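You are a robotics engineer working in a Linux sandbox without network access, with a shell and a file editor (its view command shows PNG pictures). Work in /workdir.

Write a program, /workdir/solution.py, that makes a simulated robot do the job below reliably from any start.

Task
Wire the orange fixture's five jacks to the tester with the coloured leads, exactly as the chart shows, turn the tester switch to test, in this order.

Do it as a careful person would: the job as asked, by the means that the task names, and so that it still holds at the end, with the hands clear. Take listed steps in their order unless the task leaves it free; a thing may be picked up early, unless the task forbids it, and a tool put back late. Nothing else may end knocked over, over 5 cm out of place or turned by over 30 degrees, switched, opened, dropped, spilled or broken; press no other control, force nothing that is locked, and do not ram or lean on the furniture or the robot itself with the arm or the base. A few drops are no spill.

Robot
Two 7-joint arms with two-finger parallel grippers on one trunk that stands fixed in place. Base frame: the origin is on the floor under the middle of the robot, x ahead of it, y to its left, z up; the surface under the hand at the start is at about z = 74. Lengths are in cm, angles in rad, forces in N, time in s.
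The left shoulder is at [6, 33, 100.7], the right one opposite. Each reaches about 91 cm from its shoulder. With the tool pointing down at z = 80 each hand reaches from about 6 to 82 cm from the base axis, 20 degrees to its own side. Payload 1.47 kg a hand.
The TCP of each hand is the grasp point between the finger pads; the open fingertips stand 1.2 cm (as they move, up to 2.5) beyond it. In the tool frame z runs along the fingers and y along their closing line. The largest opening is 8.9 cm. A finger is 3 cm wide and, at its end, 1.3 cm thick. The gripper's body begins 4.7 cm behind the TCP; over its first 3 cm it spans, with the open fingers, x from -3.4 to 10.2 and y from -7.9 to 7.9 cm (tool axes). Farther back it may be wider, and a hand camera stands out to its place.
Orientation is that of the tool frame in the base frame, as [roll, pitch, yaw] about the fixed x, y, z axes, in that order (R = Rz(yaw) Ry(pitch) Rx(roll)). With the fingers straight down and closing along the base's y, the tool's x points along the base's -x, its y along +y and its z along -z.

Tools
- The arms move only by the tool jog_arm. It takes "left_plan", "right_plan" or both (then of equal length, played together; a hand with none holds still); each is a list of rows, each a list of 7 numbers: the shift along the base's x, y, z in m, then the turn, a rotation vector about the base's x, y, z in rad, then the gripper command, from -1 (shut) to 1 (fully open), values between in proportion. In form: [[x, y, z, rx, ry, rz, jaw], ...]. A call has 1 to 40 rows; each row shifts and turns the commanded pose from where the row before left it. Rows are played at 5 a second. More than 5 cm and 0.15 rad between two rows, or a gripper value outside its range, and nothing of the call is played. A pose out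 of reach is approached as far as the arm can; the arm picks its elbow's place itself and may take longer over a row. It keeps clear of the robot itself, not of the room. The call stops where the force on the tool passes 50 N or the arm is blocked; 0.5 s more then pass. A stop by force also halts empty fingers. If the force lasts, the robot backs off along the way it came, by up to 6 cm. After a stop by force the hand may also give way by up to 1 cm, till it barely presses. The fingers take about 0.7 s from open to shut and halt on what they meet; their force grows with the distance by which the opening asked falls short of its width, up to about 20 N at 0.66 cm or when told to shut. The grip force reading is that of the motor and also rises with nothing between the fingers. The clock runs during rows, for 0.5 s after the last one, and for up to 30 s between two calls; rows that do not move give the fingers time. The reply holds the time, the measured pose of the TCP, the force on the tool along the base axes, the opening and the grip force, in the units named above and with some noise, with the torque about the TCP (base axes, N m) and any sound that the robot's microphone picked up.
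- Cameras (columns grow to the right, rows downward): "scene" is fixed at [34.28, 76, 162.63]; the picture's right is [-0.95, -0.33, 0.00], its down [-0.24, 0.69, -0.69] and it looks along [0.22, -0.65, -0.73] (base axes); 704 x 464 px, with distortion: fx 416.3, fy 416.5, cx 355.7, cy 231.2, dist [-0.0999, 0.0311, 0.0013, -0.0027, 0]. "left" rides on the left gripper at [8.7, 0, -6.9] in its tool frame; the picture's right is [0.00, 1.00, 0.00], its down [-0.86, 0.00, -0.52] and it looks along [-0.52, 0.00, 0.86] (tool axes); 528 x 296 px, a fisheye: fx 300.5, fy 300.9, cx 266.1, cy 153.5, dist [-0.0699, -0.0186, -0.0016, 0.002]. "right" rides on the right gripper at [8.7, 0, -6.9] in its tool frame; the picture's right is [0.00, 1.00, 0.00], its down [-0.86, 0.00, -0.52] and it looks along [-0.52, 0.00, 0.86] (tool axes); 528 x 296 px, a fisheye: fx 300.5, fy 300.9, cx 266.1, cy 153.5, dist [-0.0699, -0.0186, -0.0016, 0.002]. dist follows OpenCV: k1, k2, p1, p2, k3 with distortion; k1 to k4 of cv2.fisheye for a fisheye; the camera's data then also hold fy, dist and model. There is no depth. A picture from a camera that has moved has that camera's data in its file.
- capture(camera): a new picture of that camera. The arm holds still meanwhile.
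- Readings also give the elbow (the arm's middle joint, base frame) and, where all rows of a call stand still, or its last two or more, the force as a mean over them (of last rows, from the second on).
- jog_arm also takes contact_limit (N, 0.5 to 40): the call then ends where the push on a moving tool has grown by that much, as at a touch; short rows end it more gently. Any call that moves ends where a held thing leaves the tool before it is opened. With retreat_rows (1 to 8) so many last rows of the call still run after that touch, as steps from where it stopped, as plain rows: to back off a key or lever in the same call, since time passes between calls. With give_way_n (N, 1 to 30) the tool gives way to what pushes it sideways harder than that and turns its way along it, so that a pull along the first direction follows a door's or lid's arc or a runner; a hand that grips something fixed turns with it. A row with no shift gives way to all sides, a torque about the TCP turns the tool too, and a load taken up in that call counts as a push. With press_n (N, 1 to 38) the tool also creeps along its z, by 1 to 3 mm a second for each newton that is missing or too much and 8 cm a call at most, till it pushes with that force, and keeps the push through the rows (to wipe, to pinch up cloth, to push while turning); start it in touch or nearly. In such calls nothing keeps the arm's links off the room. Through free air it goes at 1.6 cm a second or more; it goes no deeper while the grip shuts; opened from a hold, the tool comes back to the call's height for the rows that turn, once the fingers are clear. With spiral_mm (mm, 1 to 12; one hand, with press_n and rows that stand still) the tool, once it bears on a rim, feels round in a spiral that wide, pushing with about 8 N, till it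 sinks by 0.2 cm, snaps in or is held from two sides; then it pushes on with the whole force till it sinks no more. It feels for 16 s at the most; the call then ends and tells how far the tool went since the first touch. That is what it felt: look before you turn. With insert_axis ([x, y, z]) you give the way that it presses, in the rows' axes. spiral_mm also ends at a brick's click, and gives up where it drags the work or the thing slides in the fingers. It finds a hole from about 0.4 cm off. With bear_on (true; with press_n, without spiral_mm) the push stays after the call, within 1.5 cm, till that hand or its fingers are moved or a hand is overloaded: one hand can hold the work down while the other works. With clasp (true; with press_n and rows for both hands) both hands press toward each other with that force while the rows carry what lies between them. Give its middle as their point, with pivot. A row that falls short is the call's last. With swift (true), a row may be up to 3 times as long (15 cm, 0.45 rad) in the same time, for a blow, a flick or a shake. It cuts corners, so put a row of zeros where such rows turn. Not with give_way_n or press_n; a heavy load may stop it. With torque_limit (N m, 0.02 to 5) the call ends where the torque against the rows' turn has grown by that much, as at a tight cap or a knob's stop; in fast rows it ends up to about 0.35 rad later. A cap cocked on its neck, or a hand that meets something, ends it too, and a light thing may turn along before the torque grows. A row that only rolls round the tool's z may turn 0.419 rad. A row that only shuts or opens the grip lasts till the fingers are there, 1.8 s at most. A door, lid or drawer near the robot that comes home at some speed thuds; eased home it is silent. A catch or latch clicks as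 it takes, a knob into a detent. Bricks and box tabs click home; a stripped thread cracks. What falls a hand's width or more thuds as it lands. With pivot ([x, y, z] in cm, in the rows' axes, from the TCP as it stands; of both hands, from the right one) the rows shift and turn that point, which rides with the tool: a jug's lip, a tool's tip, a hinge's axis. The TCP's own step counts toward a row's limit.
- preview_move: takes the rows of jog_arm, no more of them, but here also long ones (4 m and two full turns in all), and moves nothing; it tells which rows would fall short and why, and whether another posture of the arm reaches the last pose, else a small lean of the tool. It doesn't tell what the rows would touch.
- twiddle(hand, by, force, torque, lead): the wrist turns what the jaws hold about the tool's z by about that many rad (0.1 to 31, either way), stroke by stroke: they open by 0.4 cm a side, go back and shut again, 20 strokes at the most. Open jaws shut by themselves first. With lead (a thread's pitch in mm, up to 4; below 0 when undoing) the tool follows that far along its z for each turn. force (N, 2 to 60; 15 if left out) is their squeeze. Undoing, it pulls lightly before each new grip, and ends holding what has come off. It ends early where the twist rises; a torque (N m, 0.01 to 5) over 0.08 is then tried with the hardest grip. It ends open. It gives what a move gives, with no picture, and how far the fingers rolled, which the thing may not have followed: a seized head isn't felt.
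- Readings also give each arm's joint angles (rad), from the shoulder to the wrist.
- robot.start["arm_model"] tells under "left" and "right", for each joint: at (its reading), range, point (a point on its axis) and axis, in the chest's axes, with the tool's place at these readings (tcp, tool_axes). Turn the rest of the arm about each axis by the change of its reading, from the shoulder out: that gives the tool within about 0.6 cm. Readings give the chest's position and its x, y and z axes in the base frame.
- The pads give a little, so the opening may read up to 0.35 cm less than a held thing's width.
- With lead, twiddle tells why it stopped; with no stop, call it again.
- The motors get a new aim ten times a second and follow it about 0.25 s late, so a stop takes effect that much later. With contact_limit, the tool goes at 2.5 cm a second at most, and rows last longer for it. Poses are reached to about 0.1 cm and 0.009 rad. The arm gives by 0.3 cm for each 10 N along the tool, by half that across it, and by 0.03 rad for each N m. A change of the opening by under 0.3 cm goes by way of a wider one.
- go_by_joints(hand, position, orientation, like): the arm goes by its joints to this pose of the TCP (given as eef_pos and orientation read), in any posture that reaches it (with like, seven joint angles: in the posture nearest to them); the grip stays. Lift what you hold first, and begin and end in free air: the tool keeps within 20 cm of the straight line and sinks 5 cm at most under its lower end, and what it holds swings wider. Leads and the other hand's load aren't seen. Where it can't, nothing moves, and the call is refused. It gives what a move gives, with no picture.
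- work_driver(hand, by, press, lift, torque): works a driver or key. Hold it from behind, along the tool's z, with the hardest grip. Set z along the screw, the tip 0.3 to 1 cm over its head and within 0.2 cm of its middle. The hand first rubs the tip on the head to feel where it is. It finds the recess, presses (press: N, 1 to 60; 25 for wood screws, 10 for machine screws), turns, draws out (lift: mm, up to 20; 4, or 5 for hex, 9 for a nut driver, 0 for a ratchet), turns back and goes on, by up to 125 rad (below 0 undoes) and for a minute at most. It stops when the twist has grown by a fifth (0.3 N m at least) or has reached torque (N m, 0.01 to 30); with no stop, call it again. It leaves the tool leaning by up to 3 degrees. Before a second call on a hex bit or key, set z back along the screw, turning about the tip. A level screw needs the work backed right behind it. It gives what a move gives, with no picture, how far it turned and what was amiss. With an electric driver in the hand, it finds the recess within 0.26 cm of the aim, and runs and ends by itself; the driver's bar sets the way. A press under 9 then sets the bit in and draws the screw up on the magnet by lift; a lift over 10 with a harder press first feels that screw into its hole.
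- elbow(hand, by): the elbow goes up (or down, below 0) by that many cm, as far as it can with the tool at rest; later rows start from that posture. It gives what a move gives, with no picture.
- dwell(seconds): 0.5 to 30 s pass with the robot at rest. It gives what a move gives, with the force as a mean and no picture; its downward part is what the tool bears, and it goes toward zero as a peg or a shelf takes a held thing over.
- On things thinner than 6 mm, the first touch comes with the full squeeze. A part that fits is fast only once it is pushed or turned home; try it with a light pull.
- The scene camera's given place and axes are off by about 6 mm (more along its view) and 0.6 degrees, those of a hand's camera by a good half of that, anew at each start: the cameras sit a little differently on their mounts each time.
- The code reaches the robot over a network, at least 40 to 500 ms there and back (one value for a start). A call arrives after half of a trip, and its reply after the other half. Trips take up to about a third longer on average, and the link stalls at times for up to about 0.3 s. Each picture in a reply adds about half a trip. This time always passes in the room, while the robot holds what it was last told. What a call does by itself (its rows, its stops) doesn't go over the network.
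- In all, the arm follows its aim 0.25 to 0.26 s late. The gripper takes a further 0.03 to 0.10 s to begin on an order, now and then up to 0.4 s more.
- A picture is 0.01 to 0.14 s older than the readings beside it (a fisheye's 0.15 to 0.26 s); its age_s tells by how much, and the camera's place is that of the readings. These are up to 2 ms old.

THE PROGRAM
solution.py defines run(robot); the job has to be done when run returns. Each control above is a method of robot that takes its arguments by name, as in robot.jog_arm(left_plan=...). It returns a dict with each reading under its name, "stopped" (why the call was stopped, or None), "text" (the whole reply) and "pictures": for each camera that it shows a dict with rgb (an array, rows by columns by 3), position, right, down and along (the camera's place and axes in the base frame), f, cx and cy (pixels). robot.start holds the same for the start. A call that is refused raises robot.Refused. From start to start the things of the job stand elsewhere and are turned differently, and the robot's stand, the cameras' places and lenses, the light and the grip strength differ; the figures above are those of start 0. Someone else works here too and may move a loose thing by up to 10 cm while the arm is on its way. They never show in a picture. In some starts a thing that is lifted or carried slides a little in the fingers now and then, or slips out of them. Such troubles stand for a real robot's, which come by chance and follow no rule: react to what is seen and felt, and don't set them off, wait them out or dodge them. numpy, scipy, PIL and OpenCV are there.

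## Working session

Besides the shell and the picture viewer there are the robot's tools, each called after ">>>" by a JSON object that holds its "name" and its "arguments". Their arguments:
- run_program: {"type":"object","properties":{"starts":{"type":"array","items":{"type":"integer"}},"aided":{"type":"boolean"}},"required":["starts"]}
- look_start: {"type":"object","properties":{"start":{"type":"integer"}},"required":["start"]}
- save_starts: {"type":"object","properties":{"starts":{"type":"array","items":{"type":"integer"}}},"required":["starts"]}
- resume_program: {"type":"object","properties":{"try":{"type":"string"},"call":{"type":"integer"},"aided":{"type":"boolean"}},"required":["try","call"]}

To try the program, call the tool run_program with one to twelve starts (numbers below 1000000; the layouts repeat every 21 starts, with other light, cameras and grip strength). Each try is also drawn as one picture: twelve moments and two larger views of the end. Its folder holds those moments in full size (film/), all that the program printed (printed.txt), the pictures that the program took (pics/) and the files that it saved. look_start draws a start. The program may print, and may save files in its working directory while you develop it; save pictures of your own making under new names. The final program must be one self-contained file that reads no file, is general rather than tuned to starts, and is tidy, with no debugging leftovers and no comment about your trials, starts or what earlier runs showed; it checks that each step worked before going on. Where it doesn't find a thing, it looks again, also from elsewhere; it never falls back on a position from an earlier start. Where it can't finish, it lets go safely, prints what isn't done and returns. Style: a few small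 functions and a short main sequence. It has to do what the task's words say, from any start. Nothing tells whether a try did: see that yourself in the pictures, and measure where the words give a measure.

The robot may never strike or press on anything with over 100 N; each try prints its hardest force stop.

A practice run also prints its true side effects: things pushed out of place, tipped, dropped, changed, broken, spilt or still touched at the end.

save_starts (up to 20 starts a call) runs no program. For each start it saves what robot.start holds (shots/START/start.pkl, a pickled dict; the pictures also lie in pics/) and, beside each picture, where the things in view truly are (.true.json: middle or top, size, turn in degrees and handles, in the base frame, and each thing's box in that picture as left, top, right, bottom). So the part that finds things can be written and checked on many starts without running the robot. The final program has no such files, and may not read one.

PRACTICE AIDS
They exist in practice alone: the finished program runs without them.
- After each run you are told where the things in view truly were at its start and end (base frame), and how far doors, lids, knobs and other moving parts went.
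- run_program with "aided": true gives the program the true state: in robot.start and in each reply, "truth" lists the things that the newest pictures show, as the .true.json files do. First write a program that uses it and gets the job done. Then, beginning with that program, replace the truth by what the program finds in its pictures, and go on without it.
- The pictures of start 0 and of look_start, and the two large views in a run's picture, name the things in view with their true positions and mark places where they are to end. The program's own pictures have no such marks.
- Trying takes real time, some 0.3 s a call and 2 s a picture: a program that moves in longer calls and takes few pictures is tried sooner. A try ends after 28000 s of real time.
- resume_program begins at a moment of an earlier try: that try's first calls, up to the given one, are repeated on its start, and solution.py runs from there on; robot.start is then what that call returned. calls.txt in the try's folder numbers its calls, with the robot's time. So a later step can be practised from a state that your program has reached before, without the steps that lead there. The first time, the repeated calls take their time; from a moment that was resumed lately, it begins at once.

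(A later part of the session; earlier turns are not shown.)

```bash
cd /workdir; cat src/f_handle.py src/g_switch.py
```

```text
# ---------------------------------------------------------------- handling the plugs

NARROW = 2.0    # the opening with which the fingers go down round a plug
NEAREST = 21.5  # how far before the jacks a lead may be laid, short of the bench's edge
# Ways to pinch a lead from above: the place along it, the fingertips' height, their opening, and a penalty
PINCHES = [(0, 0.35, 1.9, 0), (-1.6, 0.35, 1.9, 0.8), (1.6, 0.35, 1.9, 1.0), (3.15, 0.15, 1.1, 2.0),
           (-3.15, 0.15, 1.4, 1.4), (-4.5, 0.1, 1.2, 2.2), (-6, 0.1, 1.2, 2.8), (-7.5, 0.1, 1.2, 3.4), (-9, 0.1, 1.2, 4.0)]
HAND_POINTS = np.concatenate([np.stack(np.meshgrid(*np.linspace(low, high, 7).T), -1).reshape(-1, 3)
                              for low, high in HAND_SHAPE])


class Station:
    """A hand with the row of jacks that it serves, and the way it holds a plug for them."""

    def __init__(self, hand, row, rows, jacks):
        self.hand, self.row, self.rows = hand, row, rows
        self.name = "fixture" if row.upright else "tester"
        self.side = 1 if row.upright else -1                                # its plugs lie to the left or right
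        self.tilt, self.setback = (45, 0.85) if row.upright else (15, 1.9)  # of the heel, behind the barrel's middle
        self.room = 9 if row.upright else 7.5                               # how far before the jacks it needs a plug
        self.plugging = (row.yaw + 142, self.tilt - 90) if row.upright else (row.yaw, self.tilt)
        self.outward = row.yaw + 90 * self.side                             # the heading of a well laid plug
        # The jack nearest to the other row comes first, so that no cable hangs over the next one.
        self.jacks = {colour: jacks[colour] for colour in sorted(jacks, key=lambda c: -self.side * jacks[c])}
        self.gaps = dict.fromkeys(self.jacks)                               # None while a jack is empty
        self.shifts, self.presses, self.misses = Counter(), Counter(), Counter()

    def yaw_for(self, heading):
        return wrap(heading, -30 * self.side)

    def strikes(self, place, yaw, tilt, point=HEEL):
        """Whether the narrowly opened hand would meet the fixture or the tester."""
        points = place + (HAND_POINTS - point) @ attitude(yaw, tilt).T
        return any(row.covers(points, 0.15).any() for row in self.rows)

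    def walled_in(self, plug, shift=0.0):
        return self.strikes(plug.along(-self.setback, 0.08) - shift * self.row.back, plug.heading, self.tilt)

    def crowding(self, plug):
        """How much lies where the tilted fingers would come down beside the plug, or between them (cm2)."""
        survey, slope, heel = plug.survey, np.tan(np.radians(self.tilt)), plug.along(-self.setback, 0)
        under = sum(survey.under_fingers(image, heel, plug.heading, NARROW, -height * slope - 0.2, min(height / slope, 3))
                    for image, height in ((survey.taken, 0.5), (survey.thick, 1.3)))
        return under + survey.between_fingers(plug.colour, plug.along(0.5 - self.setback, 0), plug.heading, NARROW)

    def awkward(self, plug):
        """Whether the plug had better be moved before it is picked up for its jack."""
        return (self.walled_in(plug) or self.crowding(plug) > 0.25 or abs(wrap(plug.heading - self.outward)) > 110
                or self.misses[plug.colour] > 1)

    def loose_plug(self, survey, colour):
        """The plug of this colour that lies on the station's side of the bench, if the survey shows it."""
        between = np.mean([row.middle[1] for row in self.rows])
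        plugs = [p for p in survey.plugs if p.colour == colour and self.side * (p.middle[1] - between) > -3]
        return min(plugs, key=lambda p: np.linalg.norm(p.middle - self.row.near((-14, 10 * self.side, 0))), default=None)

    def survey(self, place, yaw, half_depth=18, half_width=22):
        return Survey(self.hand.look_from(place, yaw, 31), self.rows, place, half_depth, half_width)


def take(hand, plug, place, yaw, tilt, point, opening, highest):
    """Come down round the plug and shut the fingers on it."""
    hand.opening = opening
    hand.move(place + 9 * UP, yaw, tilt, point)
    if hand.move(place + 2.2 * UP, yaw, tilt, point, contact_limit=5):
        hand.settle(place, yaw, tilt, point, contact_limit=5)
    if hand.where(point)[2] > BENCH + highest or np.hypot(*(hand.where(point) - place)[:2]) > 0.5:
        raise Trouble(f"the fingers did not get down beside the {plug.colour} plug")
    hand.grip(0)
    if not (1.05 if opening > 1.5 else 0.2) < hand.reading("width") < 1.36:
        hand.grip(NARROW)
        raise Trouble(f"the {plug.colour} plug did not come between the fingers")


def lay_down(hand, place, yaw, tilt, point):
    """Carry the held lead to this place, or as far as it has slack, and let go of it on the bench."""
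    if not hand.move(place + 4 * UP, yaw, tilt, point, contact_limit=4):
        place, yaw, tilt = np.array([*hand.where(point)[:2], place[2]]), None, None
    hand.move(place + 0.15 * UP, yaw, tilt, point, pace=0.5, contact_limit=3)
    hand.grip(NARROW)
    hand.rise(5)


def release(hand):
    """Set down what the fingers may still hold, and raise them."""
    if hand.opening == 0 and hand.reading("width") > 0.2:
        hand.move(np.array([*hand.where(TIPS)[:2], BENCH + 1]), point=TIPS, contact_limit=3)
        hand.grip(NARROW)
    hand.rise(13)


def let_go(hand):
    """Open the fingers on a seated plug and draw them off it."""
    hand.grip(2.6)
    hand.move(hand.where() - 6 * hand.turn[:, 2])


def push_home(hand, inward, short):
    """Push the held plug, which may be so far short of home, till it goes no farther."""
    hand.jog([[*(0.0006 * inward), 0, 0, 0]] * int((np.clip(short, 0, PIN) + 0.9) / 0.06), contact_limit=15)


def insert(hand, jack, inward, tip):
    """Feel for the hole with the held plug's tip and push it in, harder if it binds; tells whether it snapped home."""
    if hand.reading("width") < 1 or np.linalg.norm(np.cross(hand.where(tip) - jack, inward)) > 0.6:
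        return False
    hand.heard = ""
    for force, spiral in ((13, 5), (20, 4)):
        hand.jog([[0] * 6] * 5, press_n=force, spiral_mm=spiral, insert_axis=inward.tolist())
        depth = (hand.where(tip) - jack) @ inward
        if "snap" in hand.heard or not 0.6 < depth < PIN + 0.2:
            break
    if depth > 0.2:
        push_home(hand, inward, PIN - depth)
    return "snap" in hand.heard


def plug_in(station, plug):
    """Pick the plug up, carry it to its jack and put it in; if that fails, lay it back."""
    hand, row = station.hand, station.row
    jack, (yaw, tilt) = row.jacks[station.jacks[plug.colour]], station.plugging
    lying = plug.along(-station.setback, 0.08), station.yaw_for(plug.heading), station.tilt, HEEL
    take(hand, plug, *lying, NARROW, 0.3)
    tip = (plug.along(BARREL / 2 + PIN, RADIUS) - hand.where()) @ hand.turn * [1, 0, 1]
    hand.move(hand.where(tip) + 2.5 * UP, point=tip)
    hand.move(hand.where(tip) + 7 * UP - 3 * bearing(plug.heading), point=tip)
    hand.move(jack - 4 * row.inward + (0 if row.upright else 4) * UP, yaw, tilt, tip, pace=2.5)
    hand.move(jack - 2 * row.inward, yaw, tilt, tip, contact_limit=8)
    hand.settle(jack - 0.45 * row.inward, yaw, tilt, tip, contact_limit=5)
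    if insert(hand, jack, row.inward, tip):
        station.gaps[plug.colour] = 0.0
        return let_go(hand)
    station.misses[plug.colour] += 1
    hand.move(hand.where(tip) - 5 * row.inward, point=tip)
    if hand.reading("width") < 0.2:
        raise Trouble(f"the {plug.colour} plug slipped out of the fingers")
    hand.rise(10)
    lay_down(hand, *lying)
    raise Trouble(f"the {plug.colour} plug did not snap into its jack")


def press_again(station, colour):
    """Take hold of a plug that stands out of its jack, and push it home."""
    hand, row = station.hand, station.row
    jack, (yaw, tilt) = row.jacks[station.jacks[colour]], station.plugging
    axis = attitude(0, station.tilt).T @ AHEAD
    tip = HEEL + (station.setback + BARREL / 2 + PIN) * axis + attitude(0, station.tilt).T @ UP * (RADIUS - 0.08)
    place = jack + (PIN - station.gaps[colour]) * row.inward
    station.presses[colour] += 1
    hand.opening = 2.4
    hand.move(place - 9 * attitude(yaw, tilt)[:, 2], yaw, tilt, tip)
    hand.settle(place, yaw, tilt, tip, contact_limit=5)
    hand.grip(0)
    if hand.reading("width") > 1:
        push_home(hand, row.inward, station.gaps[colour])
    let_go(hand)


def free_place(station, plug):
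    """The nearest place before the row with room for the plug and the fingers, not much farther out."""
    survey = station.survey(station.row.near((-19, 7 * station.side, 33)), station.row.yaw)
    load = cv2.blur(np.float32(survey.taken), (71, 59))
    middle = station.row.near((-(NEAREST + station.room) / 2, 6 * station.side, 0))
    places = grid(middle, AHEAD, LEFT, (NEAREST - station.room) / 2, 10, 0.5).reshape(-1, 3)
    places[:, 2] = plug.middle[2]
    ways = places - plug.middle
    costs = 300 * survey.at(load, places) + np.linalg.norm(ways, axis=1) + np.maximum(station.side * ways[:, 1], 0)
    return places[np.argmin(costs)]


def pinches(station, plug, kinds=PINCHES):
    """The ways to pinch a plug or its cable from above and turn it outward, each with its cost."""
    survey, turn = plug.survey, wrap(station.outward - plug.heading)
    for offset, height, opening, penalty in kinds:
        if not plug.spot(offset):
            continue
        place, heading = plug.spot(offset)
        thin, thick = (survey.under_fingers(image, place, heading, opening) for image in (survey.taken, survey.thick))
        thin += 2 * survey.between_fingers(plug.colour, place, heading, opening)
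        place = place + (height - RADIUS) * UP
        yaws = [yaw for yaw in (station.yaw_for(heading), station.yaw_for(heading + 180))
                if np.isclose(station.yaw_for(yaw + turn), yaw + turn) and not station.strikes(place, yaw, 0, TIPS)]
        if yaws and thick < 0.4 and (offset > -4 or thin < 0.8):
            yield penalty + 8 * thick + (1 if height > 0.3 else 2) * thin, plug, place, yaws[0], opening


def carry_clear(station, plug, place, yaw, opening):
    """Pinch the lead at this place and lay it down so that its plug points outward where there is room."""
    turn = wrap(station.outward - plug.heading)
    goal = free_place(station, plug) + Rotation.from_euler("z", turn, degrees=True).apply(place - plug.middle)
    take(station.hand, plug, place, yaw, 0, TIPS, opening, 0.62)
    station.hand.rise(4.5)
    lay_down(station.hand, goal, yaw + turn, 0, TIPS)


def shift(station, plug):
    """Move a plug that is walled in or crowded, or else one that lies against it."""
    tried = station.shifts[plug.colour] % 4
    station.shifts[plug.colour] += 1
    station.misses[plug.colour] = 0
    loose = [station.loose_plug(plug.survey, colour) for colour, gap in station.gaps.items()
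             if gap is None and colour != plug.colour and not station.walled_in(plug)]
    group = [plug] + [p for p in loose if p and np.linalg.norm(p.middle - plug.middle) < 5]
    ways = sorted((way for p in group for way in pinches(station, p)), key=lambda way: way[0] + 1.5 * (way[1] is not plug))
    if tried < min(len(ways), 3):
        carry_clear(station, *ways[tried][1:])
    else:
        hook(station, min(group, key=lambda p: p.middle @ station.row.back))


def fetch(station, colour):
    """Draw a lead whose plug isn't seen into the open, by the outermost part of it that is."""
    survey = station.survey(station.row.near((-13, 0, 28)), station.row.yaw, 16, 26)
    lead = survey.cable(colour)
    end = lead[np.argmax(station.side * lead[:, 1] + 0.3 * lead @ station.row.back)]
    plug = Plug(colour, end, angle_of(end - lead[np.linalg.norm(lead - end, axis=1) < 5].mean(0)), survey)
    ways = sorted(pinches(station, plug, PINCHES[-4:]), key=lambda way: way[0])
    station.shifts[colour] += 1
    if ways and station.shifts[colour] % 3:
        carry_clear(station, *ways[0][1:])
    else:
        hook(station, plug, 3)


def hook(station, plug, extra=0):
    """Set the shut fingers down behind a lead, as near to its plug as they can, and draw it toward the robot."""
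    hand, row, tilt = station.hand, station.row, 30
    survey = station.survey(row.near((-13, 0, 28)), row.yaw, 16, 26)
    lead, mask = survey.cable(plug.colour), survey.leads[plug.colour] & ~survey.built
    heels = np.unique(np.round(np.concatenate([lead + d * row.back for d in (0.5, 1.2)]) / 0.25), axis=0) * 0.25
    heels[:, 2] = BENCH
    heels = [h for h in heels if not survey.strip(mask, h, row.yaw, -0.25, 1.5, 1.4).any()]
    heels.sort(key=lambda h: abs(np.linalg.norm(h - plug.middle) - 1.5 * extra)
               + 10 * survey.strip(survey.taken, h, row.yaw, -0.2, 1, 1.4).mean())
    heel = next((h for h in heels if (row.middle - h) @ row.back < NEAREST - 3 and not station.strikes(h, row.yaw, tilt)), None)
    if heel is None:
        raise Trouble(f"there is no room behind the {plug.colour} lead")
    need = extra or next((d for d in np.arange(1, 6, 0.25) if not station.walled_in(plug, d - 1)), 6)
    far = 1.2 + need + 0.5 * (min(station.shifts[plug.colour], 5) + max(np.linalg.norm(heel - plug.middle) - 2, 0))
    way = -min(far, 12, NEAREST - 1 - (row.middle - heel) @ row.back) * row.back
    hand.opening = 0
    hand.move(heel + 11 * UP - 3 * row.back, row.yaw, tilt, HEEL)
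    hand.move(heel + 2 * UP, row.yaw, tilt, HEEL, contact_limit=5)
    hand.move(heel - 0.3 * UP, row.yaw, tilt, HEEL, pace=0.3, contact_limit=2)
    start = hand.where(HEEL)
    free = hand.move(start + way, row.yaw, tilt, HEEL, pace=0.4, press_n=3, insert_axis=[0, 0, -1], contact_limit=14)
    hand.move((hand.where(HEEL) + 0.4 * row.back if free else start) + 2 * UP, point=HEEL, contact_limit=7)


# ---------------------------------------------------------------- the switch

TEST = -45                                                  # the pointer's bearing at TEST, from the tester's back
SWITCH_POSTURE = [1.15, 0.65, -0.85, 1.7, 0.45, 0.5, 0.2]   # joint angles that leave the shoulder room to turn


def find_pointer(view, tester):
    """The middle of the knob on the tester's top and the bearing of its white mark; None if not seen."""
    step, radius = 0.05, 1.5
    points = grid(tester.near((5.6, 0, 5.8)), tester.back, tester.left, 5, 9, step)
    shades = blur(np.log(view.sample(points).mean(-1) + 10), 1.0)
    rises = [np.clip(shifted(shades, (radius + 0.15) * bearing(a) / step) - shifted(shades, (radius - 0.15) * bearing(a) / step), 0, 0.4)
             for a in range(0, 360, 10)]
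    rim = blur(np.mean(rises, 0), 1.5)[35:-35, 35:-35]
    middle = points[35:-35, 35:-35][peak(rim)]
    lines = [view.sample(grid(middle + 1.2 * UP + bearing(a), bearing(a), bearing(a + 90), 0.4, 0.3, 0.1)).mean((0, 2))
             for a in range(-180, 180)]
    marks = [line[3] - max(line[0], line[6]) for line in lines]
    return (middle, np.argmax(marks) - 180.0) if rim.max() > 0.2 and max(marks) > 30 else None


def look_at_switch(hand, tester):
    for offset in ((5.2, 0, 24), (3, 3, 26), (3, -3, 22)):
        place = tester.near(offset)
        for _ in range(2):
            found = find_pointer(hand.look_from(place, tester.yaw, 31), tester)
            if not found:
                break
            if np.hypot(*(found[0] - place)[:2]) < 1:
                return found
            place[:2] = found[0][:2]
    raise Trouble("the switch is not to be seen")


def turn_switch(hand, tester):
    """Grip the knob's bar and turn it till the picture shows its pointer at TEST."""
    for _ in range(4):
        middle, pointer = look_at_switch(hand, tester)
        if abs(wrap(pointer - tester.yaw - TEST)) < 10:
            return
        hand.ease_shoulder(SWITCH_POSTURE)
        hand.opening = 3.0
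        hand.move(middle + 7 * UP, pointer, 20, TIPS)
        hand.move(middle + 2.5 * UP, pointer, 20, TIPS, contact_limit=4)
        hand.move(middle + 0.7 * UP, pointer, 20, TIPS, pace=0.4, contact_limit=3)
        hand.grip(0)
        if 0.7 < hand.reading("width") < 1.6:
            hand.move(hand.where(TIPS), tester.yaw + TEST - 2, 20, TIPS, torque_limit=0.6)
        hand.grip(3.0)
        hand.rise(17)
    raise Trouble("the switch is not at TEST")
```

```bash
cd /workdir; cat src/h_main.py; cat stress.py; cat build.sh; cat ed.py
```

```text
# ---------------------------------------------------------------- the job

# Places for the camera (back, left, up from the middle jack), each with the hand's yaw and tilt
MEASURING_VIEWS = {
    True: [((-15, 0, 20), -180, -10), ((-6, -7, 27), -90, 15), ((-1, 0, 20), 0, 20), ((-6, -2, 27), 90, 35), ((-8, 5, 15), 150, 0)],
    False: [((-17, 0, 14), 180, -20), ((-12, 8, 20), 140, 0), ((-14, 0, 23), 90, 30), ((-13, 0, 23), -90, 30), ((-12, -6, 20), -90, 10)]}
CHECKING_VIEWS = {
    True: [((-17, 9, 22), 150, -10), ((-20, -3, 22), 150, -10), ((-12, 18, 22), 120, -10)],
    False: [((-12, 0, 22), 0, 45), ((-12, -9, 22), 0, 45), ((-12, 9, 22), 0, 45)]}
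POSTURE = [1.3, 0.45, -0.9, 1.6, -0.1, 1.6, 2.1]    # joint angles over the plugs that leave the shoulder room to turn
SEATED = {True: 0.22, False: 0.12}                  # the largest gap with which a plug counts as home


def park(hand):
    hand.rise(14)
    hand.move(np.array([40, 36 if hand.name == "left" else -36, BENCH + 29]), tilt=10)


def sight_row(hand, upright):
    """Look out for the row, and look again from right before the place where it seems to be."""
    side = 1 if upright else -1
    for x, y in ((36, 4 + 18 * side), (42, 4 + 30 * side), (42, 4 + 8 * side), (30, 4 + 22 * side)):
        glimpse = find_row(hand.look_from(np.array([x, y, BENCH + 38]), -180 * side, -10), upright)
        if glimpse:
            place = np.array([max(glimpse.middle[0] - 27, 32), glimpse.middle[1], BENCH + 34])
            row = find_row(hand.look_from(place, -180 * side, -12), upright)
            if row and np.linalg.norm(row.middle - glimpse.middle) < 7:
                return row
    raise Trouble(f"the {'fixture' if upright else 'tester'} is not to be seen")


def measure_row(hand, row):
    """Look at the row from all sides, to place both its jacks and the hand's camera."""
    pictures = []
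    for higher in (0, 3, -1.5):
        pictures += [hand.look_from(row.near(offset) + higher * UP, row.yaw + yaw, tilt).picture
                     for offset, yaw, tilt in MEASURING_VIEWS[row.upright]]
        fit = fit_row(pictures, row)
        if fit:
            row, hand.mount = fit
            return row
    raise Trouble("the jacks are not clearly seen")


def look_at_chart(hand, fixture):
    for offset, tilt in (((-26, 0, 34), -38), ((-20, 0, 28), -38), ((-26, 10, 36), -34), ((-26, -10, 36), -34), ((-32, 0, 40), -38)):
        chart = read_chart(hand.look_from(fixture.near(offset), fixture.yaw - 180, tilt), fixture)
        if chart:
            return chart
    raise Trouble("the chart cannot be read")


def check_jacks(station):
    """Look which plugs are in the row's jacks and how deep; gives the colours that are not home."""
    row, unseen, empty = station.row, set(station.jacks), set()
    for offset, yaw, tilt in CHECKING_VIEWS[row.upright]:
        view = station.hand.look_from(row.near(offset), row.yaw + yaw, tilt)
        matches = spot_jacks(view, row, 0.2)[1]
        empty |= {colour for colour in unseen if matches[station.jacks[colour]] > 0.9}
        for colour in list(unseen):
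            gap = plug_gap(view, row.jacks[station.jacks[colour]], -row.inward, colour)
            if gap is not None and not (colour in empty and station.gaps[colour] is None):
                station.gaps[colour] = gap
                unseen.remove(colour)
        if all(station.gaps[colour] is None for colour in unseen):
            break
    station.gaps.update(dict.fromkeys(unseen & empty))
    return [colour for colour, gap in station.gaps.items() if gap is None or gap > SEATED[row.upright] + 0.1 * station.presses[colour]]


def find_plugs(station, colours):
    row, side, plugs = station.row, station.side, {}
    for offset, yaw in (((-14, 13 if row.upright else -6, 34), 90 * side), ((-15, 6 * side, 30), 0), ((-25, 10 * side, 30), 0)):
        survey = station.survey(row.near(offset), row.yaw + yaw)
        if yaw:
            station.hand.ease_shoulder(POSTURE)
        plugs = {colour: plugs.get(colour) or station.loose_plug(survey, colour) for colour in colours}
        if all(plugs.values()):
            break
    return plugs


def burying(station, plug, plugs):
    """How badly this plug's cable, once it hangs from the tester, may cover the other plugs."""
    row, jack = station.row, station.row.jacks[station.jacks[plug.colour]]
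    return sum(max(17 + (other.middle - jack) @ row.back, 0) for other in plugs
               if other is not plug and (other.middle - jack) @ row.left > -3.5)


def look_closely(station, plug):
    """The plug as a view from right above shows it; None if it isn't there."""
    yaw = station.outward + np.clip(wrap(plug.heading - station.outward), -60, 60)
    for aside in (0, -5 * station.row.back):
        close = station.loose_plug(station.survey(plug.middle + aside + 25 * UP, yaw, 12, 12), plug.colour)
        if close:
            return close
    return None


def next_step(station, todo):
    """Plug in the next lead, or else make room for that."""
    untouched = len(todo) == len(COLOURS)
    due = todo[:1] if station.row.upright else todo
    plugs = find_plugs(station, todo if untouched else due)
    missing = [colour for colour, plug in plugs.items() if not plug and untouched and station.shifts[colour] < 2]
    walled = [plug for plug in plugs.values() if plug and station.walled_in(plug)]
    seen = [plugs[colour] for colour in due if plugs[colour]]
    if not walled and (missing or not seen):
        return fetch(station, (missing or todo)[0])
    plug = walled[0] if walled else min(seen, key=lambda plug: burying(station, plug, seen))
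    close = look_closely(station, plug)
    plug = close or plug
    if walled or station.awkward(plug):
        shift(station, plug)
    elif close:
        plug_in(station, plug)
    else:
        raise Trouble(f"the {plug.colour} plug is no longer where it was")


def wire(station):
    """Bring all five plugs home in the station's row; tells whether there was anything to do."""
    todo = list(station.jacks)
    for attempt in range(35):
        try:
            release(station.hand)
            todo = check_jacks(station)
            standing = [colour for colour in todo if station.gaps[colour] is not None]
            if standing:
                press_again(station, standing[0])
            elif todo:
                next_step(station, todo)
            else:
                park(station.hand)
                return attempt > 0
        except Trouble as trouble:
            print(f"Trying again, as {trouble}.")
    raise Trouble(f"these leads are not plugged into the {station.name}: {', '.join(todo)}")


def find_stations(left, right):
    """Find the tester, the fixture and the chart; the right hand serves the tester, the left one the fixture."""
    tester = sight_row(right, False)
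    park(right)
    fixture = sight_row(left, True)
    chart = look_at_chart(left, fixture)
    fixture = measure_row(left, fixture)
    park(left)
    tester = measure_row(right, tester)
    return [Station(hand, row, [fixture, tester], {colour: ends[end] for colour, ends in chart.items()})
            for hand, row, end in ((right, tester, 1), (left, fixture, 0))]


def wire_both(stations):
    """Wire the rows in turn, till one is found still whole after the work on the other."""
    for turn in range(6):
        if not wire(stations[turn % 2]) and turn > 0:
            return
    raise Trouble("the plugs do not stay in")


def run(robot):
    left, right = Hand(robot, "left", -180), Hand(robot, "right", 180)
    undone = "the wiring and the switch"
    try:
        stations = find_stations(left, right)
        wire_both(stations)
        undone = "the switch"
        turn_switch(right, stations[0].row)
        print("The leads are wired as the chart shows, and the switch is at TEST.")
    except (Trouble, robot.Refused) as trouble:
        print(f"Not done: {undone}, as {trouble}.")
    for hand in (right, left):
        with suppress(Trouble, robot.Refused):
            release(hand)
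            park(hand)
from lab import *
import sys,collections
P=pickle.load(open('v/pack.pkl','rb')); rng=np.random.default_rng(0)
def lin(f): return lambda i:255*np.clip(f((i/255)**2.2),0,1)**(1/2.2)
AUG=dict(none=lambda i:i,dark=lambda i:0.7*i,bright=lambda i:1.2*i,warm=lambda i:i*[1.06,1,0.92],cold=lambda i:i*[0.93,1,1.06],
 pale=lambda i:0.8*i+0.2*i.mean(-1,keepdims=True),soft=lambda i:blur(i,0.9),grain=lambda i:i+rng.normal(0,6,i.shape))
def pic(l,a):
    p=dict(l['picture']); p['rgb']=np.clip(AUG[a](np.float32(p['rgb'])),0,255).astype(np.uint8); return p
chart=dict(red=(0,1),yellow=(1,3),green=(2,0),blue=(3,4),white=(4,2))
what=sys.argv[1].split(','); runs=list(P)[::int(sys.argv[2])]; augs=sys.argv[3].split(',') if len(sys.argv)>3 else list(AUG)
bad=collections.defaultdict(list)
for run in runs:
    d=P[run]; rows=[Row(*r) for r in d['rows']]; ref={}
    for a in augs:
        for h in('left','right'):
            row=[r for r in rows if r.upright==(h=='left')][0]; D=d[h]; V=lambda l:View(pic(l,a),l['mount']); name=run[9:]+h[0]
            if 'row' in what:
                r=find_row(V(D['sight']),h=='left')
                if r is None or np.linalg.norm(r.middle-row.middle)>2: bad['row',a].append(name+('-' if r is None else '!%.0f'%np.linalg.norm(r.middle-row.middle)))
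            if 'fit' in what:
                f=fit_row([pic(l,a) for l in D['measure']],Row(row.upright,row.middle+[0.7,-0.4,0],row.yaw+1))
                if f is None or np.linalg.norm(f[0].middle-row.middle)>0.12: bad['fit',a].append(name+('-' if f is None else '!%.2f'%np.linalg.norm(f[0].middle-row.middle)))
            if 'chart' in what and h=='left':
                c=read_chart(V(D['chart'][0]),row)
                if c!=chart: bad['chart',a].append(name+('-' if c is None else '!'))
            if 'switch' in what and D['switch']:
                f=find_pointer(V(D['switch'][0]),row)
                if f is None or abs(f[1]-45)>6 or np.linalg.norm((f[0]-row.near((5.2,0,0)))[:2])>0.35: bad['switch',a].append(name+('-' if f is None else '!'))
            if 'check' in what:
                v=V(D['check']); e=V(D['empty']); m=spot_jacks(e,row,0.2)[1]
                if m.min()<0.9: bad['empty',a].append(name+' %.2f'%m.min())
                if spot_jacks(v,row,0.2)[1].max()>0.88: bad['full',a].append(name)
                for c in COLOURS:
                    j=row.jacks[chart[c][h=='right']]; g=plug_gap(v,j,-row.inward,c); g0=ref.setdefault((h,c),g)
                    if g0 is not None and (g is None or abs(g-g0)>0.11): bad['gap',a].append(name+c[0]+('-' if g is None else '!%.2f'%(g-g0)))
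                    if plug_gap(e,j,-row.inward,c) is not None: bad['ghost',a].append(name+c[0])
            if 'plugs' in what:
                for k,l in(('far',D['far']),('close',D['close'][0])):
                    v=V(l); S=Survey(v,rows,v.position,*((18,22) if k=='far' else (12,12))); st=Station(None,row,rows,{c:0 for c in COLOURS})
                    for c in COLOURS:
                        p=st.loose_plug(S,c); p0,c0=ref.setdefault((h,k,c),(p,p and st.crowding(p)))
                        if k=='close' and (p0 is None or np.linalg.norm((p0.middle-v.position)[:2])>3): continue
                        if p0 and not p: bad[k,a].append(name+c[0]+'-')
                        elif p0 and (np.linalg.norm(p.middle-p0.middle)>(0.12 if k=='close' else 0.5) or abs(wrap(p.heading-p0.heading))>(4 if k=='close' else 12)): bad[k,a].append(name+c[0]+'!%.2f/%d'%(np.linalg.norm(p.middle-p0.middle),wrap(p.heading-p0.heading)))
                        elif p0 and k=='close' and c0<0.1 and st.crowding(p)>0.25: bad['crowd',a].append(name+c[0])
for k in sorted(bad): print(k,len(bad[k]),' '.join(bad[k][:14]))
print(len(runs),'runs')
#!/bin/sh
cd /workdir; cat src/*.py dev.py > solution.py; python3 -c "import solution" && rm -f dbg.txt && wc -l solution.py
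def sub(p,a,b):
    s=open(p).read(); assert a in s,(p,a); open(p,'w').write(s.replace(a,b))
def between(p,a,b,new):
    s=open(p).read(); i=s.index(a); j=s.index(b,i) if b else len(s); open(p,'w').write(s[:i]+new+s[j:])
A,B,C,D,E_,F,G,H=['src/'+n+'.py' for n in 'a_head b_view c_jacks d_chart e_plugs f_handle g_switch h_main'.split()]
```

```bash
cd /workdir; sleep 100; cat v/s1.txt; ps aux | grep stress.py | head -3; cat dev.py; ./build.sh
```

```text
agent     2594  0.0  0.0   7696  3268 ?        S    19:14   0:00 timeout 560 python3 stress.py row,chart,switch,check 1
agent     2710  0.0  0.0   4324  2672 ?        S    19:23   0:00 grep stress.py


# ---- development only
import pickle, sys, functools
np.set_printoptions(precision=2, suppress=True, linewidth=170)
LOG=[]; CALLS=[0]; STACK=[]
DBG=open('dbg.txt','w',buffering=1)
def dbg(*a): print(*a,file=DBG)
_note=Hand.note
def note(s,r):
    _note(s,r); h=s.name; STACK[:]=[r]
    dbg('   .',h[0],r['time'],s.reading('eef_pos'),'y%.0f t%.0f'%(s.yaw,s.tilt),'F',s.reading('wrist_force'),'w',r[h+'_width'],'q',s.reading('joint angles'),(r['stopped'] or '')[:260])
    extra=[l for l in r['text'].split('\n') if any(k in l.lower() for k in ('heard','sound','thud','click','short','reach'))]
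    if extra: dbg('   !',' | '.join(extra)[:200])
    return r
Hand.note=note
_look=Hand.look
def look(s):
    v=_look(s); f=sys._getframe(1); names=[]
    while f and len(names)<5: names.append(f.f_code.co_name); f=f.f_back
    tag=[n for n in names if n not in('look_from','look_closely','survey','<listcomp>','wrapped','<genexpr>')][0]
    pic=dict(v.picture); pic['rgb']=np.asarray(pic['rgb'],np.uint8)
    LOG.append(dict(tag=tag,hand=s.name,picture=pic,mount=s.mount.copy(),pos=s.where(),turn=s.turn,time=s.reply['time'],truth=s.reply.get('truth')))
    dbg('   #',len(LOG)-1,tag); return v
Hand.look=look
def brief(a):
    if isinstance(a,Plug): return '%s@%s,%d'%(a.colour,a.middle[:2].round(1).tolist(),a.heading)
    if isinstance(a,Station): return a.name
    if isinstance(a,Hand): return a.name
    if isinstance(a,Row): return 'row %s %.2f'%(a.middle,a.yaw)
    if isinstance(a,dict): return ' '.join(brief(v) if isinstance(v,Plug) else '%s:%s'%(k,brief(v)) for k,v in a.items())
    if isinstance(a,(float,np.floating)): return '%.2f'%a
    return str(a)
def traced(name):
    f=globals()[name]
    def wrapped(*a,**k):
        t=STACK[0]['time'] if STACK else 0
        if name in('hook','fetch','shift','plug_in','press_again','turn_switch'):
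            p=[x for x in a if isinstance(x,Plug)]
            dbg(t,name.upper(),*map(brief,a),'crowd %.2f'%a[0].crowding(p[0]) if p else '')
            LOG.append(dict(tag='act',name=name,time=t,args=[brief(x) for x in a]))
        try: r=f(*a,**k)
        except Trouble as e: dbg(STACK[0]['time'],'TROUBLE',name,str(e)[:200]); raise
        if name=='check_jacks': dbg(t,name,a[0].name,brief(a[0].gaps))
        elif r is not None: dbg(t,name,'->',brief(r))
        if name=='measure_row': dbg('   # mount',a[0].name,a[0].mount.tolist(),(r.upright,r.middle.tolist(),float(r.yaw),float(r.pitch)))
        if name=='measure_row': LOG.append(dict(tag='row',upright=r.upright,middle=r.middle,yaw=r.yaw,pitch=r.pitch))
        return r
    globals()[name]=wrapped
_take=take
def take(hand,plug,place,yaw,tilt,*a):
    if tilt==0: dbg(STACK[0]['time'],'pinch',plug.colour,'at %.1f'%((place-plug.middle)@bearing(plug.heading)))
    _take(hand,plug,place,yaw,tilt,*a)
_push=push_home
def push_home(hand,inward,short):
    _push(hand,inward,short)
    if INS: o=hand.where(INS[1])-INS[0]; dbg('   > pushed from %.2f: depth %.2f askew %.2f side %.2f tilt %.0f'%(PIN-short,o@inward,o@np.cross(hand.turn[:,1],inward),o@hand.turn[:,1],hand.tilt),hand.heard)
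INS=[]; _insert=insert
def insert(hand,jack,inward,tip):
    INS[:]=jack,tip
    try: return _insert(hand,jack,inward,tip)
    finally: INS.clear()
for n in ('hook','fetch','shift','plug_in','press_again','check_jacks','find_plugs','free_place','measure_row','read_chart','next_step','turn_switch','find_pointer'):
    if n in globals(): traced(n)
_run=run
def run(robot):
    try: _run(robot)
    except StopIteration: print('stopped for practice')
    finally:
        for k in range(0,len(LOG),70): pickle.dump(LOG[k:k+70],open('log%s.pkl'%(k//70 or ''),'wb'))
1036 solution.py
```

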